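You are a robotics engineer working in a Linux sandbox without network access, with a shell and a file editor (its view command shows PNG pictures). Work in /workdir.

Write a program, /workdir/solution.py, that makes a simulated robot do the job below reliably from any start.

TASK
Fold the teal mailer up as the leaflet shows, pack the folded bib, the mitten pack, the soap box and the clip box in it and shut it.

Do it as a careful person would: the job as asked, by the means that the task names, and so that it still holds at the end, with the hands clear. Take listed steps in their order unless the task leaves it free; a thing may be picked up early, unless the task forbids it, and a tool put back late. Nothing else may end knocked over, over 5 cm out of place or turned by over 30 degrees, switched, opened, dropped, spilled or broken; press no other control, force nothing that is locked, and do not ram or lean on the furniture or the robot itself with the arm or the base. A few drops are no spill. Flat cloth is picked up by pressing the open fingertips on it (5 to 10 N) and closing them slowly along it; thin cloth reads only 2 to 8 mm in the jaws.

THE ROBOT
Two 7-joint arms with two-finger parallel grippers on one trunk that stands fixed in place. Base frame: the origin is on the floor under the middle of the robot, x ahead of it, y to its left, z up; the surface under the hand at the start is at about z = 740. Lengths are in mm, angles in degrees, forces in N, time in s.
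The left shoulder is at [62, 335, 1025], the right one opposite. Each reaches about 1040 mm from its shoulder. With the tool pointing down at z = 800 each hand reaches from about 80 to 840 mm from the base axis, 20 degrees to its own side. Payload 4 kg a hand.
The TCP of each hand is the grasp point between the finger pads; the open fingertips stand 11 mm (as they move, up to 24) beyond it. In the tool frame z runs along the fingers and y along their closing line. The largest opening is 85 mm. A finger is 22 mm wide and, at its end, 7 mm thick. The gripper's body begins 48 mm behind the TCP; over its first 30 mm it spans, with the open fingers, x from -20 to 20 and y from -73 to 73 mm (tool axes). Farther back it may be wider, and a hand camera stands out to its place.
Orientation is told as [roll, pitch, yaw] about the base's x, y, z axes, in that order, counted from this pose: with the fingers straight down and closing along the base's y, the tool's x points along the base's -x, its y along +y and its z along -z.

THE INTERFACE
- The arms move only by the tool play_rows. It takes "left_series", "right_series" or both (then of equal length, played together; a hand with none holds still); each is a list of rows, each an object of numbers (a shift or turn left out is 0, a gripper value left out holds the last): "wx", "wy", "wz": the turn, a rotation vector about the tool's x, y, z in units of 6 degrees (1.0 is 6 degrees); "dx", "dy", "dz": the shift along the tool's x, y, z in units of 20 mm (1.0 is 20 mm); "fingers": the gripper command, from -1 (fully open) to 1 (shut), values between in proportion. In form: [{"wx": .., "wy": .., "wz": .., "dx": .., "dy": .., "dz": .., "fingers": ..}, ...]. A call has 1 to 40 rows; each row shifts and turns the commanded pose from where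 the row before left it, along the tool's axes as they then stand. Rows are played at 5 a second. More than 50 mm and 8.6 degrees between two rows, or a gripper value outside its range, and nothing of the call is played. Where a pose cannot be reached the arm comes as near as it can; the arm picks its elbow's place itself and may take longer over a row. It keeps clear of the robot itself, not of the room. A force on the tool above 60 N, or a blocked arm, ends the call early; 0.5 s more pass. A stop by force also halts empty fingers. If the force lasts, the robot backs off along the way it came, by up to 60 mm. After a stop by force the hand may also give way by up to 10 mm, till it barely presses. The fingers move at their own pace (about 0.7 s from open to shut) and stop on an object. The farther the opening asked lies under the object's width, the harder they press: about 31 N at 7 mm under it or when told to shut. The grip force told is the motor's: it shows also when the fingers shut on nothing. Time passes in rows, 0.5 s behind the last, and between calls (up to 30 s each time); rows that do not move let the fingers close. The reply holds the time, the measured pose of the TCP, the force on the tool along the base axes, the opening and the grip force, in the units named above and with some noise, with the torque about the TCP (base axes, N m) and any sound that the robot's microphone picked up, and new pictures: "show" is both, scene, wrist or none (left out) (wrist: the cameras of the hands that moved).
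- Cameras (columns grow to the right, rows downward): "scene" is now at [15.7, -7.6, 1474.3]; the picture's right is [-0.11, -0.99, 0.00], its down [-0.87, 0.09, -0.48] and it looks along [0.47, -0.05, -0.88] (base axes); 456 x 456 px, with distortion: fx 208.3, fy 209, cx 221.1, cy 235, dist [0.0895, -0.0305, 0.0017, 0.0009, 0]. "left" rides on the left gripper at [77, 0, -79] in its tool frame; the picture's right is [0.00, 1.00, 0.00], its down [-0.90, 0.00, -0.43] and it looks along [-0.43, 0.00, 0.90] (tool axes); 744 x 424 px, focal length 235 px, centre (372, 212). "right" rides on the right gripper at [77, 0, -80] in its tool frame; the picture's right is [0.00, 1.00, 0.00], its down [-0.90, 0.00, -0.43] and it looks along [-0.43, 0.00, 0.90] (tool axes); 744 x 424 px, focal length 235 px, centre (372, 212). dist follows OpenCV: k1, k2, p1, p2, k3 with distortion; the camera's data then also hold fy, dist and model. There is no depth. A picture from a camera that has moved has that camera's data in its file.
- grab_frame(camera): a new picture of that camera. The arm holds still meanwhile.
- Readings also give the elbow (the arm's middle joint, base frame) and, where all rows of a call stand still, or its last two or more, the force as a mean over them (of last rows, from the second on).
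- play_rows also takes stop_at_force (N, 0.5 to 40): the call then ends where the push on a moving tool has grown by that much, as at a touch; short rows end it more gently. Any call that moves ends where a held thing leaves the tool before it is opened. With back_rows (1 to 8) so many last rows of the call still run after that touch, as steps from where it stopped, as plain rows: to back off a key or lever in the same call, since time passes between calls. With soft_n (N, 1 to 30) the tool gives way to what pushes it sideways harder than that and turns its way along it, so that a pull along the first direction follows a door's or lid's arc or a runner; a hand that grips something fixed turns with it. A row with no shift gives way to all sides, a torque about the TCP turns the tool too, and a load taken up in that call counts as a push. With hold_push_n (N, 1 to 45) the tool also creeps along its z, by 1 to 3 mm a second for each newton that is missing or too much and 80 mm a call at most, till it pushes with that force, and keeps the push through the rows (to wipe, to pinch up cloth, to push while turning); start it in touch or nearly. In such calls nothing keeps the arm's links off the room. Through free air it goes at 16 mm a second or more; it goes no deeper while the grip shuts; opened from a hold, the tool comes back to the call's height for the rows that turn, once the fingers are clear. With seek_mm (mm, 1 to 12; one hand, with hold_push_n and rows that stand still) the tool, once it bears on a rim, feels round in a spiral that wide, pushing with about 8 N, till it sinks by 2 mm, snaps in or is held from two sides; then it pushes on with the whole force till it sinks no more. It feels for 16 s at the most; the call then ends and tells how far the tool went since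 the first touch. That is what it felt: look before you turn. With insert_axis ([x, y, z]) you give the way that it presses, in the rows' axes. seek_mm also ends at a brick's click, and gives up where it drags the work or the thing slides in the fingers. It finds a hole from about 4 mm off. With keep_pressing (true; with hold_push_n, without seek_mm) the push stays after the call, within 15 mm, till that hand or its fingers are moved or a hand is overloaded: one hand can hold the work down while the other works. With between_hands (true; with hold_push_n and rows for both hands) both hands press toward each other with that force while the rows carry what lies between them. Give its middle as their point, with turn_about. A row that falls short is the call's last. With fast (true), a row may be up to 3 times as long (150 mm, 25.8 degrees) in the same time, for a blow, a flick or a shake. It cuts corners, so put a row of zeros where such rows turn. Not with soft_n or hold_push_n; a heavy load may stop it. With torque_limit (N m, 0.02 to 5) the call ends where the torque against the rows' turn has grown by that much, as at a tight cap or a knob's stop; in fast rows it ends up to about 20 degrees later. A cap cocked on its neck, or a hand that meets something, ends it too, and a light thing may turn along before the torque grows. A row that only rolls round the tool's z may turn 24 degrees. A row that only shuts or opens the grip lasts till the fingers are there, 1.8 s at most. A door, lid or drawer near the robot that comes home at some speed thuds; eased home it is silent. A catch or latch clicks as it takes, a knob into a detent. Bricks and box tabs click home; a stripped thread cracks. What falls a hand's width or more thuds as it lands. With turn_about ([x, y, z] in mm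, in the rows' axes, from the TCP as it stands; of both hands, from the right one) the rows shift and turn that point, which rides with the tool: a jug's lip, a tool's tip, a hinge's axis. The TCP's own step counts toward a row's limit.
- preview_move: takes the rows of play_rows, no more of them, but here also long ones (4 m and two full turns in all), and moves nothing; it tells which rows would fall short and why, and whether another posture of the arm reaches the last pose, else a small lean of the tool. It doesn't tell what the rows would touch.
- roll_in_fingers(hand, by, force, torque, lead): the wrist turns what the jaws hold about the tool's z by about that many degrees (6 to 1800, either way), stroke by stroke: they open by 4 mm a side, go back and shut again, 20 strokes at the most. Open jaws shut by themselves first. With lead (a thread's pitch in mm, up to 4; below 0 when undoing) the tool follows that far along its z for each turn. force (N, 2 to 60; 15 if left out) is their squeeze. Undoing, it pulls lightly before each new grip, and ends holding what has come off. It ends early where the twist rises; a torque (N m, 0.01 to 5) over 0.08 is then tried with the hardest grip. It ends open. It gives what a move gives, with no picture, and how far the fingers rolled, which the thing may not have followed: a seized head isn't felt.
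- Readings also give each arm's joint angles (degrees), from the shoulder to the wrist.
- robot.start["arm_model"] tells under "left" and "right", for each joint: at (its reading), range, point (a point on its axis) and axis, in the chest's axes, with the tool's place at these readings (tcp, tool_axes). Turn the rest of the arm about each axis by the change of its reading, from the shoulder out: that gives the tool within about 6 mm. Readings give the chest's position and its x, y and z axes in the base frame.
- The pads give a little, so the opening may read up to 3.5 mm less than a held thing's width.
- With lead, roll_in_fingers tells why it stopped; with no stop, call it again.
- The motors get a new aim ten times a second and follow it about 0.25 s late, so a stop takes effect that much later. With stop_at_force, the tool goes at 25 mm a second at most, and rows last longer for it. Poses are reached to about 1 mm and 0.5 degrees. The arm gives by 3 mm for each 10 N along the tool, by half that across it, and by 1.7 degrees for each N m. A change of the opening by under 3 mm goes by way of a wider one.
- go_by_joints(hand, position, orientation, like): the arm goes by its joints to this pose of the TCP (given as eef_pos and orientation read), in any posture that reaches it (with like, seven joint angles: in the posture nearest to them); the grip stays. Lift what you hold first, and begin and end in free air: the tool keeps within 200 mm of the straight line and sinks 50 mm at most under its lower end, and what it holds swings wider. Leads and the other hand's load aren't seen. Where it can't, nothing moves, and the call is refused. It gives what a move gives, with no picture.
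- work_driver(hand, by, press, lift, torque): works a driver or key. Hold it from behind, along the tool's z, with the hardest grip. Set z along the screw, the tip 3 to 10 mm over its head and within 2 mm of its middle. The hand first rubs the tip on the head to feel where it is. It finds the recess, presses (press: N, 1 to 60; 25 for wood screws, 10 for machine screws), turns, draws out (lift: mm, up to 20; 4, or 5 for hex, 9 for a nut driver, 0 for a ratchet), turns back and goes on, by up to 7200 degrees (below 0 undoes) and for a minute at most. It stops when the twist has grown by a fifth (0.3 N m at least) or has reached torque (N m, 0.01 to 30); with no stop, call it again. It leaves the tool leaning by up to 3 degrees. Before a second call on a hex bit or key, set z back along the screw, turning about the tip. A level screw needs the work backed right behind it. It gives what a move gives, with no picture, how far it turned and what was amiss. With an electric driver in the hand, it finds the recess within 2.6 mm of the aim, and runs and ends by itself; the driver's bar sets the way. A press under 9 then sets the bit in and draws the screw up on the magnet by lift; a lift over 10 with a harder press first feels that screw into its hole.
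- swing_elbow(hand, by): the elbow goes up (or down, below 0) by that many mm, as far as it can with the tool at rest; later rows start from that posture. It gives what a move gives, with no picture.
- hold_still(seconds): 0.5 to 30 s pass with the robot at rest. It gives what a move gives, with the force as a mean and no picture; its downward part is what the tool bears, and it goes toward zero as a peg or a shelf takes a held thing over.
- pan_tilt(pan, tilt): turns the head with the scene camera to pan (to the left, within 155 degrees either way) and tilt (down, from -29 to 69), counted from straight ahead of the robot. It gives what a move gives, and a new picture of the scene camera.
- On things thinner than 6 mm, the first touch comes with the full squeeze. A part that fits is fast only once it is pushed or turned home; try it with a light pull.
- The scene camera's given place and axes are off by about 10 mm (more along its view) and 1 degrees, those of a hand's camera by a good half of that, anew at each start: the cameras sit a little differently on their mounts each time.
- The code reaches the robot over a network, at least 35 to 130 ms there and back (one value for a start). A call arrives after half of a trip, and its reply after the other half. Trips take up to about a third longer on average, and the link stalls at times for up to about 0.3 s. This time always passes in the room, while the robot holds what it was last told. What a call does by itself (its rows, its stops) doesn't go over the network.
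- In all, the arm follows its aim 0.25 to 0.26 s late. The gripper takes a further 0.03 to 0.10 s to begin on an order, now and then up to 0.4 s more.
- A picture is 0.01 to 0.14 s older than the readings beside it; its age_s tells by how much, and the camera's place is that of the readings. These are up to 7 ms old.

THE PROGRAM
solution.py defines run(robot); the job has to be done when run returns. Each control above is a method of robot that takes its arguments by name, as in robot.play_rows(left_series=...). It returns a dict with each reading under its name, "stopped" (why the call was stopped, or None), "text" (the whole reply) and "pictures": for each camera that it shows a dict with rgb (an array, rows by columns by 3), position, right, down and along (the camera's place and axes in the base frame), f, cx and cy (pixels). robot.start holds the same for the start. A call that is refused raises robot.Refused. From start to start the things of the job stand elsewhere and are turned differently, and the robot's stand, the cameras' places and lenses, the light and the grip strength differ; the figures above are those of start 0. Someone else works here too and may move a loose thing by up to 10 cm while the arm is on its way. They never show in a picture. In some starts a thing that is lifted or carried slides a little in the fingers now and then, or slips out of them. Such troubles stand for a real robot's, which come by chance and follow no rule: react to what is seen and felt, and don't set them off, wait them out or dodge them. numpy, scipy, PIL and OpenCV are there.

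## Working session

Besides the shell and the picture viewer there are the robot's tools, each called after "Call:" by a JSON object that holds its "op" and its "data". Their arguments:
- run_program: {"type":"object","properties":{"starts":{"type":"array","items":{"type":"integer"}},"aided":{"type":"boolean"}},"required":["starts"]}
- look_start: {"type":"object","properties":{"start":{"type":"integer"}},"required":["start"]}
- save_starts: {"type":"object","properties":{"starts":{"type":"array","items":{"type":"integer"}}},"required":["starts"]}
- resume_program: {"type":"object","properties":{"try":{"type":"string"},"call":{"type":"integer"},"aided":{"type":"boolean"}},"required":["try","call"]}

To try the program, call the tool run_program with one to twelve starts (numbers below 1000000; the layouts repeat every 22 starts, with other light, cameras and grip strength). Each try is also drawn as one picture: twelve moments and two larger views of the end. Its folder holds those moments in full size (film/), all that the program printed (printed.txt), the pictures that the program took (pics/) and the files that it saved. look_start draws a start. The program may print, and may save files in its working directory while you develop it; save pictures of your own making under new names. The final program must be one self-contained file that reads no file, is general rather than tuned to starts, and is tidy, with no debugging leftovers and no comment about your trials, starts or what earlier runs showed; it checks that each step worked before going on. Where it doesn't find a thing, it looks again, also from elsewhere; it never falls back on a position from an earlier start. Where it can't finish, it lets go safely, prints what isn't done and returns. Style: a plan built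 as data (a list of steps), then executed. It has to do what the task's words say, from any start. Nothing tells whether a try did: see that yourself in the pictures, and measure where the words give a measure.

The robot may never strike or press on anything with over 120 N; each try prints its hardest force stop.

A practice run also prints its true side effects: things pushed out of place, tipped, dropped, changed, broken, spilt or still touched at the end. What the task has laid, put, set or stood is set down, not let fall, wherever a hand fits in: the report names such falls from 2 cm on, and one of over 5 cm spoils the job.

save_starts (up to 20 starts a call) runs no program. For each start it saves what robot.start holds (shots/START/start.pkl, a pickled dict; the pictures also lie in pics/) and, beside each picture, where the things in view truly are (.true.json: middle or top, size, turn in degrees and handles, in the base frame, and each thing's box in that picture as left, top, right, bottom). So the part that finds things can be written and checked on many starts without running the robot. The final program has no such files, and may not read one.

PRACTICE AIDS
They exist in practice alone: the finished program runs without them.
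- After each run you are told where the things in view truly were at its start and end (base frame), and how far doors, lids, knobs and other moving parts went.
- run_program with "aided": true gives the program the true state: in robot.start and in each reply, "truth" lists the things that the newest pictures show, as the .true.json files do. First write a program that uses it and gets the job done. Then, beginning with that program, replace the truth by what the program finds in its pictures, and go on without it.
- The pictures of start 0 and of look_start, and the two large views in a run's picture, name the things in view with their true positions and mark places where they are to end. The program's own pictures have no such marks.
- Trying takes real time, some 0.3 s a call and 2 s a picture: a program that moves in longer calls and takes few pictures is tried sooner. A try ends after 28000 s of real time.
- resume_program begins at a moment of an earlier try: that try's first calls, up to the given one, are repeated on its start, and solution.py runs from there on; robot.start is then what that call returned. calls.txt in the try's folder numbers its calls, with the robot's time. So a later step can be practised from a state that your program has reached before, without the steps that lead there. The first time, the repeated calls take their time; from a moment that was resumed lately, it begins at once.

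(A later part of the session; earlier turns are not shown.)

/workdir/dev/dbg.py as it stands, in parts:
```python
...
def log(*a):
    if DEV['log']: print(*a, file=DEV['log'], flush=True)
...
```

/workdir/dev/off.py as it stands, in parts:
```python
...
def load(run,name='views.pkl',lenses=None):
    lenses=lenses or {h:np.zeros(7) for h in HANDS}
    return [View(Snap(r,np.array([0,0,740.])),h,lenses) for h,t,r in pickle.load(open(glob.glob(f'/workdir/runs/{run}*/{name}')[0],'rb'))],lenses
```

```bash
cd /workdir; for s in 0 8 9 12 14 15 16 17 19 20 2; do echo "== $s"; awk '/^STEP 29/{p=1} p' runs/058_start$s/log.txt | grep -E "FIT|play r" | sed -n '1p;4,7p;11,12p' | cut -c1-135; done; ls runs/058_start2 runs/058_start2/film; ls runs/058_start2/pics | tail -5
```

```text
== 0
   456 FIT True sup 0.91/391 [ 22.5 520.8  -2.9] err[-2.5  0.8  0.1] t0 Li=2/1 Tu=62/63 RW=94 LW=91/96 (2.9s)
460 1532s play r tip[ 33.3 -23.3  84.3] F[ 0.8 -1.4  8. ] w63.5 j7 30 oF[ 3.1 -2.  19. ] 
461 1534s play r tip[ 34.6 -42.5  70.2] F[-0.9  1.5  3.6] w85.2 j7 28 oF[ 2.3 -2.8 19.8] 
462 1536s play r tip[ 34.8 -41.6  61.8] F[0.8 2.8 9.5] w85.9 j7 26 oF[ 2.9 -3.  19.5] 
463 1539s play r tip[ 34.2 -41.3  92.2] F[ 0.2 -0.4 -1.2] w85.1 j7 28 oF[ 1.9 -1.8 20.5] 
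471 1558s play r tip[125.1 113.3 289.5] F[ 0.4 -0.7 -0.9] w85.1 j7 -29 oF[-0.   1.  -0.3] 
== 8
   468 FIT True sup 0.91/392 [-15.6 518.4  -2.3] err[-0.6  0.4 -0.3] t0 Li=1/1 Tu=62/62 RW=94 LW=91/95 (4.4s)
472 1542s play r tip[ 35.5  14.8 153.4] F[-1.1  0.7  1.6] w44.5 j7 35 oF[ 0.9 -1.5 18.5] stopped in row 22 (right hand): the held thing
473 1548s play r tip[ 35.  -43.2  70.9] F[0.5 1.7 3.5] w85.3 j7 25 oF[ 2.1 -3.4 21.1] 
474 1550s play r tip[ 35.  -41.5  61.4] F[1.2 1.9 9.2] w85.8 j7 24 oF[ 2.8 -1.6 20.2] 
475 1553s play r tip[ 35.4 -41.   91.3] F[ 0.  -0.5 -0.5] w85.3 j7 27 oF[ 1.2 -2.5 20.6] 
483 1571s play r tip[125.3 112.7 288.9] F[ 0.6 -0.7  0.4] w85.3 j7 -32 oF[ 0.3 -0.5 -0.6] 
== 9
   441 FIT True sup 0.91/390 [ -0.5 516.2  -2.2] err[-1.5  0.2 -0.2] t0 Li=2/1 Tu=62/63 RW=93 LW=96/95 (2.5s)
445 1565s play r tip[ 35.  -24.1  83.4] F[ 2.3 -1.2  6.9] w62.3 j7 44 oF[ 3.  -1.3 19.3] 
446 1567s play r tip[ 34.8 -41.9  71.9] F[-0.1  3.3  3.8] w85.5 j7 43 oF[ 4.3 -3.1 20.6] 
447 1569s play r tip[ 34.9 -42.   61.9] F[1.7 1.2 8.1] w85.4 j7 42 oF[ 3.8 -1.7 20.8] 
448 1572s play r tip[ 34.1 -41.8  92.8] F[-0.3  0.4 -0.1] w85.1 j7 43 oF[ 3.8 -2.  19.8] 
456 1591s play r tip[125.  112.8 289.1] F[ 0.3 -0.1 -0.4] w85.1 j7 -31 oF[-0.1 -0.2 -0.2] 
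== 12
   488 FIT True sup 0.90/393 [  3.5 509.6  -1.4] err[-2.5 -1.4 -0.4] t0 Li=2/-1 Tu=61/63 RW=89 LW=86/90 (2.8s)
492 1612s play r tip[ 34.  -22.5  84. ] F[-0.1 -1.   7.4] w64.1 j7 45 oF[ 1.3 -0.4 19.1] 
493 1614s play r tip[ 34.9 -42.   71.7] F[0.2 1.4 2.7] w85.2 j7 43 oF[ 1.  -2.6 19.4] 
494 1616s play r tip[ 34.6 -40.7  61.8] F[1.3 2.6 8.2] w86.1 j7 42 oF[ 1.1 -2.  18.8] 
495 1619s play r tip[ 33.9 -39.9  92.3] F[-0.5 -0.3 -0.2] w85.2 j7 44 oF[ 0.2 -1.8 19.2] 
503 1636s play r tip[126.8 111.3 288.9] F[0.1 1.  1.6] w85.2 j7 -30 oF[-0.4 -0.2 -0.3] 
== 14
   421 FIT True sup 0.93/393 [  5.3 521.   -0.8] err[-0.7  1.   0.2] t0 Li=1/1 Tu=63/64 RW=96 LW=88/94 (4.2s)
425 1477s play r tip[ 34.2 -24.   83.5] F[ 0.7 -2.6  6.7] w64.8 j7 31 oF[ 1.8 -1.5 19.3] 
426 1479s play r tip[ 34.2 -42.7  70.9] F[1.1 2.2 3.8] w85.3 j7 28 oF[ 1.9 -2.5 19.3] 
427 1481s play r tip[ 34.2 -41.6  62.2] F[-1.2  2.6  9.7] w85.9 j7 27 oF[ 2.9 -1.9 19.8] 
428 1484s play r tip[ 33.6 -42.   93. ] F[-0.   0.5 -0.7] w85.3 j7 29 oF[ 2.2 -2.3 19.2] 
436 1501s play r tip[126.8 113.  289. ] F[-0.6 -0.1 -0.3] w85.3 j7 -29 oF[ 0.7 -0.4 -0.4] 
== 15
   436 FIT True sup 0.92/395 [ 22.6 528.   -1.8] err[-1.4  0.   0.2] t0 Li=2/1 Tu=62/63 RW=95 LW=89/93 (3.9s)
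440 1481s play r tip[ 33.4 -21.8  90.6] F[ 2.5 -0.6 15. ] w64.4 j7 32 oF[ 3.4 -2.1 18.7] 
441 1483s play r tip[ 33.8 -42.8  72.2] F[-0.1  2.6  2.1] w85.0 j7 30 oF[ 3.9 -2.7 18.6] 
442 1485s play r tip[ 33.4 -40.   66.5] F[ 0.4 -0.9  2.9] w85.5 j7 28 oF[ 3.1 -2.  19.1] stopped in row 7 (right hand): the force on th
443 1488s play r tip[ 35.  -38.8  56.3] F[0.2 4.7 8.6] w85.5 j7 9 oF[ 1.6 -0.4 19.7] 
   450 FIT True sup 0.82/168 [ 27.5 531.4  -1. ] err[ 0.5 -1.6  0. ] t0 Li=55/52 Tu=88/63 RW=97 LW=91/93 (8.8s)
   458 FIT True sup 0.91/306 [ 26.6 529.8  -0.9] err[-0.4 -3.2  0.1] t0 Li=54/52 Tu=64/63 RW=97 LW=93/93 (2.9s)
== 16
   469 FIT True sup 0.90/389 [  6.3 517.6  -1.4] err[-1.7  0.6 -0.4] t0 Li=2/-0 Tu=62/63 RW=94 LW=96/95 (5.9s)
473 1607s play r tip[ 37.8   2.6 122.6] F[1.2 3.3 1.8] w64.0 j7 30 oF[ 1.  -3.6 18.4] stopped in row 34 (right hand): the force on the 
474 1610s play r tip[ 37.4   0.1 152.5] F[ 0.   0.  -0.4] w85.2 j7 33 oF[ 2.1 -4.5 19.4] 
475 1612s play r tip[ 36.4  -2.6 199.5] F[0.7 0.4 0.1] w85.2 j7 35 oF[ 1.2 -3.1 19. ] 
478 1616s play r tip[ 36.2  -0.5 289.3] F[ 0.4 -0.4 -0.1] w85.2 j7 38 oF[ 0.3 -0.5  0.1] 
491 1656s play r tip[ 34.9  32.2 213.9] F[0.7 0.5 1.1] w56.3 j7 49 oF[ 1.2 -1.1 21.3] 
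492 1665s play r tip[ 36.5 -39.9  80.2] F[-0.4  3.6  3.5] w85.1 j7 41 oF[ 2.6 -1.5 18.4] 
== 17
   467 FIT True sup 0.94/421 [  7.1 514.7  -3.5] err[ 0.1  0.7 -0.5] t0 Li=-4/1 Tu=62/61 RW=92 LW=84/95 (3.9s)
471 1627s play r tip[ 34.4 -21.3  92.3] F[ 1.3 -2.9  7.3] w61.6 j7 29 oF[ 3.1 -1.2 19.7] 
472 1629s play r tip[ 35.  -42.7  72. ] F[-0.   2.1  2.6] w85.3 j7 25 oF[ 2.6 -2.3 19.2] 
473 1631s play r tip[ 35.  -42.5  62. ] F[1.7 1.5 8.8] w86.0 j7 24 oF[ 2.8 -2.  19.2] 
474 1634s play r tip[ 35.1 -42.7  93.3] F[ 0.2 -0.3 -0.5] w85.1 j7 27 oF[ 3.4 -1.6 19.5] 
482 1651s play r tip[127.7 112.2 288.4] F[ 1.1 -0.   0. ] w85.1 j7 -32 oF[-0.9  0.6  0.3] 
== 19
   431 FIT True sup 0.92/404 [-37.9 515.9  -1.5] err[-0.9  0.9 -0.5] t0 Li=-2/1 Tu=63/63 RW=94 LW=87/96 (2.7s)
435 1488s play r tip[ 34.4 -19.1  91.1] F[ 2.  -1.   9.2] w62.1 j7 28 oF[ 1.7 -1.9 19.5] 
436 1490s play r tip[ 35.9 -41.3  71.7] F[0.9 2.2 3.4] w85.2 j7 24 oF[ 2.1 -2.1 18. ] 
437 1492s play r tip[ 36.  -39.9  61.8] F[1.8 2.5 8.5] w86.0 j7 24 oF[ 1.2 -2.1 19.6] 
438 1495s play r tip[ 35.8 -39.4  92.6] F[ 0.4  0.1 -1.1] w84.5 j7 26 oF[ 0.9 -3.4 19.7] 
446 1512s play r tip[124.1 117.5 288.6] F[-0.4 -1.   0.1] w84.5 j7 -34 oF[-0.2  0.5 -0.1] 
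== 20
   416 FIT True sup 0.92/397 [  1.7 517.6  -1. ] err[-1.3  1.6 -0. ] t0 Li=1/0 Tu=63/63 RW=93 LW=92/96 (4.6s)
420 1438s play r tip[ 33.9 -24.3  84.2] F[ 1.3 -1.8  7.4] w63.4 j7 29 oF[ 1.4 -1.1 20.2] 
421 1440s play r tip[ 35.1 -42.4  71.3] F[-0.3  2.   3.4] w85.1 j7 27 oF[ 2.8 -2.3 19. ] 
422 1442s play r tip[ 35.1 -42.2  62.2] F[3.  1.7 9.3] w86.0 j7 26 oF[ 2.3 -2.8 19.4] 
423 1445s play r tip[ 34.4 -42.5  92.8] F[-0.3 -0.2 -0.4] w85.2 j7 28 oF[ 2.3 -2.5 18.9] 
431 1462s play r tip[124.8 114.2 288.2] F[ 0.3  0.4 -0.2] w85.2 j7 -30 oF[-0.3  0.   0.5] 
== 2
   453 FIT True sup 0.88/388 [  2.2 517.1  -1.4] err[-1.8  0.1 -0.4] t0 Li=2/1 Tu=62/63 RW=94 LW=92/92 (3.4s)
457 1502s play r tip[ 33.1 -23.   90.3] F[ 1.8 -0.9 16.5] w64.4 j7 30 oF[ 1.  -2.6 20. ] 
458 1504s play r tip[ 34.2 -44.4  71.2] F[-0.1  2.3  2.9] w85.0 j7 27 oF[ 1.2 -2.2 19.2] 
459 1506s play r tip[ 33.7 -42.5  67.5] F[ 1.2 -0.6  3.4] w86.0 j7 26 oF[ 1.2 -2.6 18.6] stopped in row 7 (right hand): the force on th
460 1509s play r tip[ 34.7 -39.4  56.6] F[-0.   0.5  4.7] w85.3 j7 7 oF[ 2.3 -0.6 19.3] 
   467 FIT True sup 0.77/161 [  6.6 519.5  -0.8] err[ 1.6 -0.5  0.2] t0 Li=55/52 Tu=88/63 RW=94 LW=93/92 (8.3s)
   475 FIT True sup 0.89/303 [  3.3 517.9  -0.7] err[-1.7 -3.1  0.3] t0 Li=54/52 Tu=67/63 RW=92 LW=95/92 (3.8s)
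runs/058_start2:
calls.txt
film
film.png
log.txt
pics
printed.txt
s00.pkl
s01.pkl
s02.pkl
s03.pkl
s04.pkl
s05.pkl
s06.pkl
s07.pkl
s08.pkl
s09.pkl
s10.pkl
s11.pkl
s12.pkl
s13.pkl
s14.pkl
s15.pkl
s16.pkl
s17.pkl
s18.pkl
s19.pkl
s20.pkl
s21.pkl
s22.pkl
s23.pkl
s24.pkl
s25.pkl
s26.pkl
s27.pkl
s28.pkl
s29.pkl
solution.py
v003.pkl
v004.pkl
v007.pkl
v008.pkl
v013.pkl
v031.pkl
v038.pkl
v041.pkl
v044.pkl
v046.pkl
v048.pkl
v050.pkl
v053.pkl
v055.pkl
v057.pkl
v059.pkl
v067.pkl
v074.pkl
v096.pkl
v105.pkl
v124.pkl
v134.pkl
v146.pkl
v156.pkl
v166.pkl
v176.pkl
v188.pkl
v198.pkl
v205.pkl
v220.pkl
v232.pkl
v247.pkl
v253.pkl
v258.pkl
v266.pkl
v274.pkl
v291.pkl
v298.pkl
v309.pkl
v314.pkl
v322.pkl
v330.pkl
v346.pkl
v353.pkl
v361.pkl
v369.pkl
v373.pkl
v381.pkl
v389.pkl
v406.pkl
v412.pkl
v428.pkl
v439.pkl
v445.pkl
v453.pkl
v467.pkl
v475.pkl
v488.pkl
v496.pkl
v509.pkl

runs/058_start2/film:
00_0s.png
01_73s.png
02_119s.png
03_174s.png
04_281s.png
05_426s.png
06_531s.png
07_741s.png
08_1021s.png
09_1258s.png
10_1473s.png
11_1646s.png
542_right.png
550_right.json
550_right.png
564_right.json
564_right.png
```

```bash
cd /workdir; ls runs/058_start2/pics | tail -14; python - <<'P'
from PIL import Image
import glob
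fs=sorted(glob.glob('runs/058_start2/pics/*_right.png'))[-6:]
print(fs)
ims=[Image.open(f) for f in fs[1:5]]
W=Image.new('RGB',(744*2,424*2))
for i,m in enumerate(ims): W.paste(m,((i%2)*744,(i//2)*424))
W.save('/tmp/m.png')
P
```

```text
497_left.json
497_left.png
506_right.json
506_right.png
520_right.json
520_right.png
528_right.json
528_right.png
542_right.json
542_right.png
550_right.json
550_right.png
564_right.json
564_right.png
['runs/058_start2/pics/506_right.png', 'runs/058_start2/pics/520_right.png', 'runs/058_start2/pics/528_right.png', 'runs/058_start2/pics/542_right.png', 'runs/058_start2/pics/550_right.png', 'runs/058_start2/pics/564_right.png']
```

View /tmp/m.png

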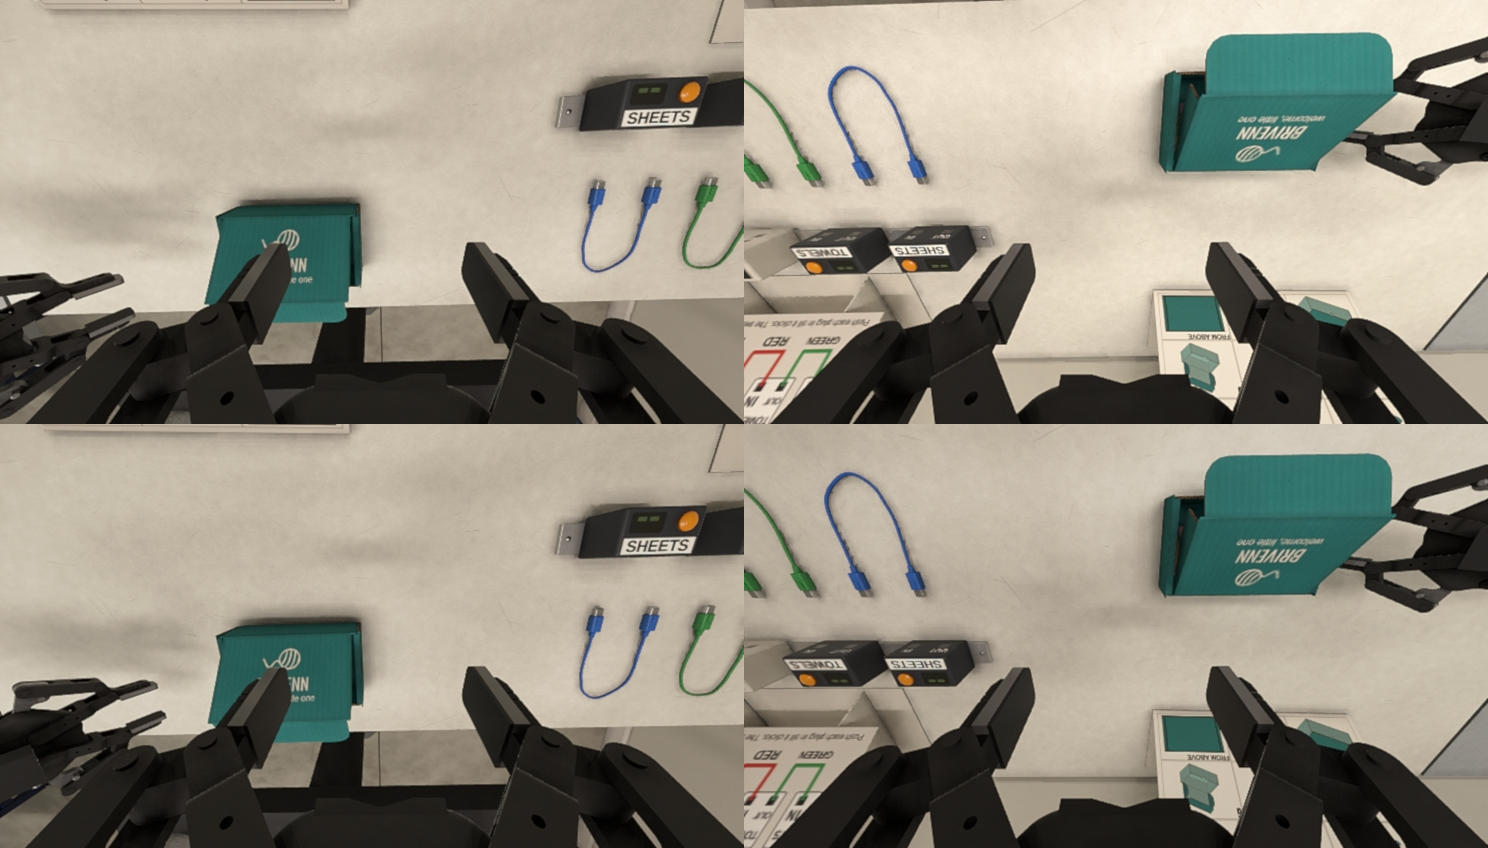

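```bash
cd /workdir; python - <<'P'
from PIL import Image
import glob
out=[]
for s in (2,15):
    fs=sorted(glob.glob(f'runs/058_start{s}/pics/*_right.png'))[-6:]
    out+=[Image.open(fs[0]).crop((170,130,390,330)),Image.open(fs[1]).crop((170,170,390,370)),Image.open(fs[2]).crop((400,10,700,210))]
    print(fs)
W=Image.new('RGB',(1650,1000))
for i,m in enumerate(out):
    m=m.resize((int(m.width*2.3),int(m.height*2.3)),Image.LANCZOS); W.paste(m,((i%3)*506,(i//3)*480))
W.save('/tmp/m.png')
P
```

```text
['runs/058_start2/pics/506_right.png', 'runs/058_start2/pics/520_right.png', 'runs/058_start2/pics/528_right.png', 'runs/058_start2/pics/542_right.png', 'runs/058_start2/pics/550_right.png', 'runs/058_start2/pics/564_right.png']
['runs/058_start15/pics/489_right.png', 'runs/058_start15/pics/504_right.png', 'runs/058_start15/pics/512_right.png', 'runs/058_start15/pics/526_right.png', 'runs/058_start15/pics/534_right.png', 'runs/058_start15/pics/548_right.png']
```

View /tmp/m.png

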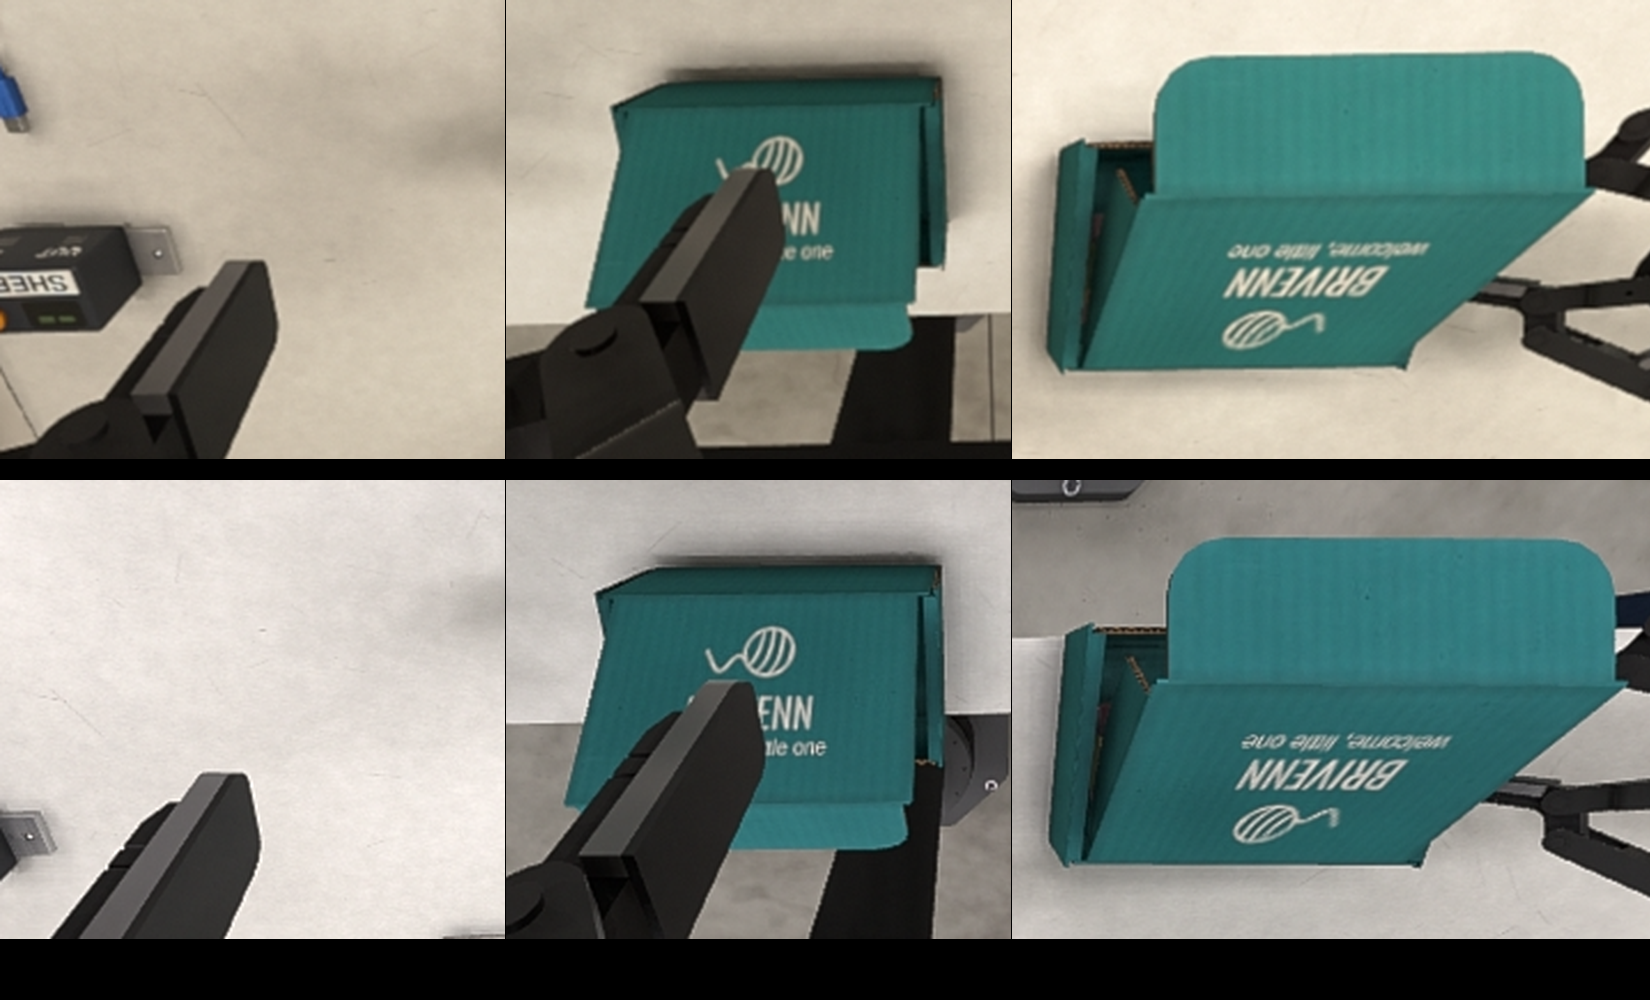

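View /workdir/runs/058_start2/film.png

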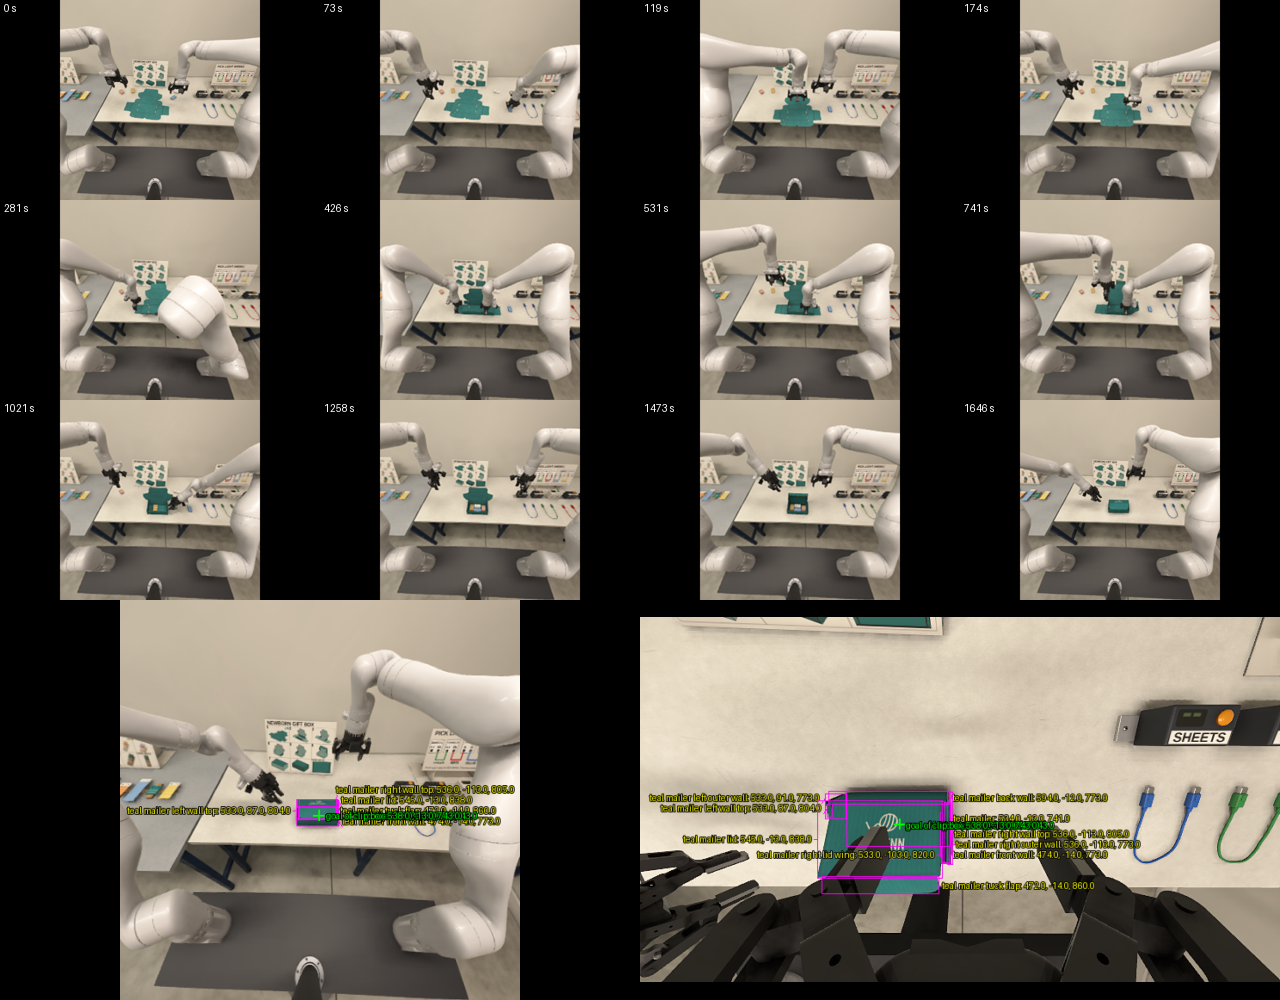

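```bash
cd /workdir; cat > /tmp/t.py <<'P'
import pickle,glob,re,sys
for s in (0,8,9,12,14,16,17,19,20,2,15):
    d=f'runs/058_start{s}'; L=open(d+'/log.txt').read(); L=L[L.index('STEP 29'):]
    for n in re.findall(r'^   (\d+) FIT',L,re.M)[:2]:
        v=pickle.load(open(f'{d}/v{int(n):03d}.pkl','rb'))
        T={t['name']:t for t in v['reading']['truth']}
        print(s,n,{k[12:].replace(' wall','').replace(' flap',''):t['now'] for k,t in T.items() if 'now' in t and any(w in k for w in ('front wall','back wall','lid','tuck'))})
P
python /tmp/t.py
```

```text
0 456 {'left lid wing': 95.8, 'front': 89.5, 'lid': 0.6, 'back': 90.0, 'tuck': 62.8}
0 469 {'left lid wing': 95.8, 'lid': 91.0, 'tuck': 88.6, 'front': 89.1, 'back': 91.2}
8 468 {'left lid wing': 95.4, 'front': 89.1, 'lid': 0.6, 'back': 89.3, 'tuck': 62.4}
8 481 {'left lid wing': 95.4, 'lid': 91.0, 'tuck': 88.5, 'front': 85.0, 'back': 91.2}
9 441 {'left lid wing': 95.0, 'front': 88.9, 'lid': 0.8, 'back': 90.1, 'tuck': 62.8}
9 454 {'left lid wing': 93.9, 'lid': 91.0, 'tuck': 88.5, 'front': 84.8, 'back': 91.2}
12 488 {'left lid wing': 90.3, 'front': 88.6, 'lid': -0.6, 'back': 90.8, 'tuck': 62.9}
12 501 {'left lid wing': 90.2, 'lid': 91.0, 'tuck': 88.5, 'front': 84.7, 'back': 91.2}
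14 421 {'left lid wing': 93.8, 'front': 89.4, 'lid': 0.6, 'back': 89.9, 'tuck': 63.6}
14 434 {'left lid wing': 93.7, 'lid': 91.0, 'tuck': 88.6, 'front': 86.7, 'back': 91.2}
16 469 {'left lid wing': 95.2, 'front': 89.1, 'lid': -0.1, 'back': 90.0, 'tuck': 62.9}
16 480 {'left lid wing': 95.1, 'tuck': 62.9, 'lid': 8.3, 'right lid wing': 95.2, 'front': 88.9}
17 467 {'left lid wing': 94.6, 'front': 89.5, 'back': 85.8, 'lid': 1.2, 'tuck': 61.2}
17 480 {'left lid wing': 94.6, 'lid': 91.0, 'tuck': 88.6, 'front': 88.6, 'back': 91.2}
19 431 {'left lid wing': 95.5, 'front': 89.5, 'back': 87.1, 'lid': 1.3, 'tuck': 63.0}
19 444 {'left lid wing': 95.5, 'lid': 91.0, 'tuck': 88.5, 'front': 84.7, 'back': 91.2}
20 416 {'left lid wing': 95.5, 'front': 89.5, 'lid': 0.2, 'back': 89.5, 'tuck': 62.9}
20 429 {'left lid wing': 93.5, 'lid': 91.0, 'tuck': 88.5, 'front': 84.9, 'back': 91.2}
2 453 {'left lid wing': 91.9, 'front': 88.6, 'lid': 1.2, 'back': 90.0, 'tuck': 63.0}
2 467 {'left lid wing': 91.9, 'tuck': 63.0, 'lid': 51.7, 'front': 91.2, 'back': 91.2}
15 436 {'left lid wing': 92.9, 'front': 89.2, 'lid': 1.0, 'back': 89.9, 'tuck': 62.8}
15 450 {'left lid wing': 92.8, 'tuck': 62.8, 'lid': 52.2, 'front': 91.2, 'back': 91.2}
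```

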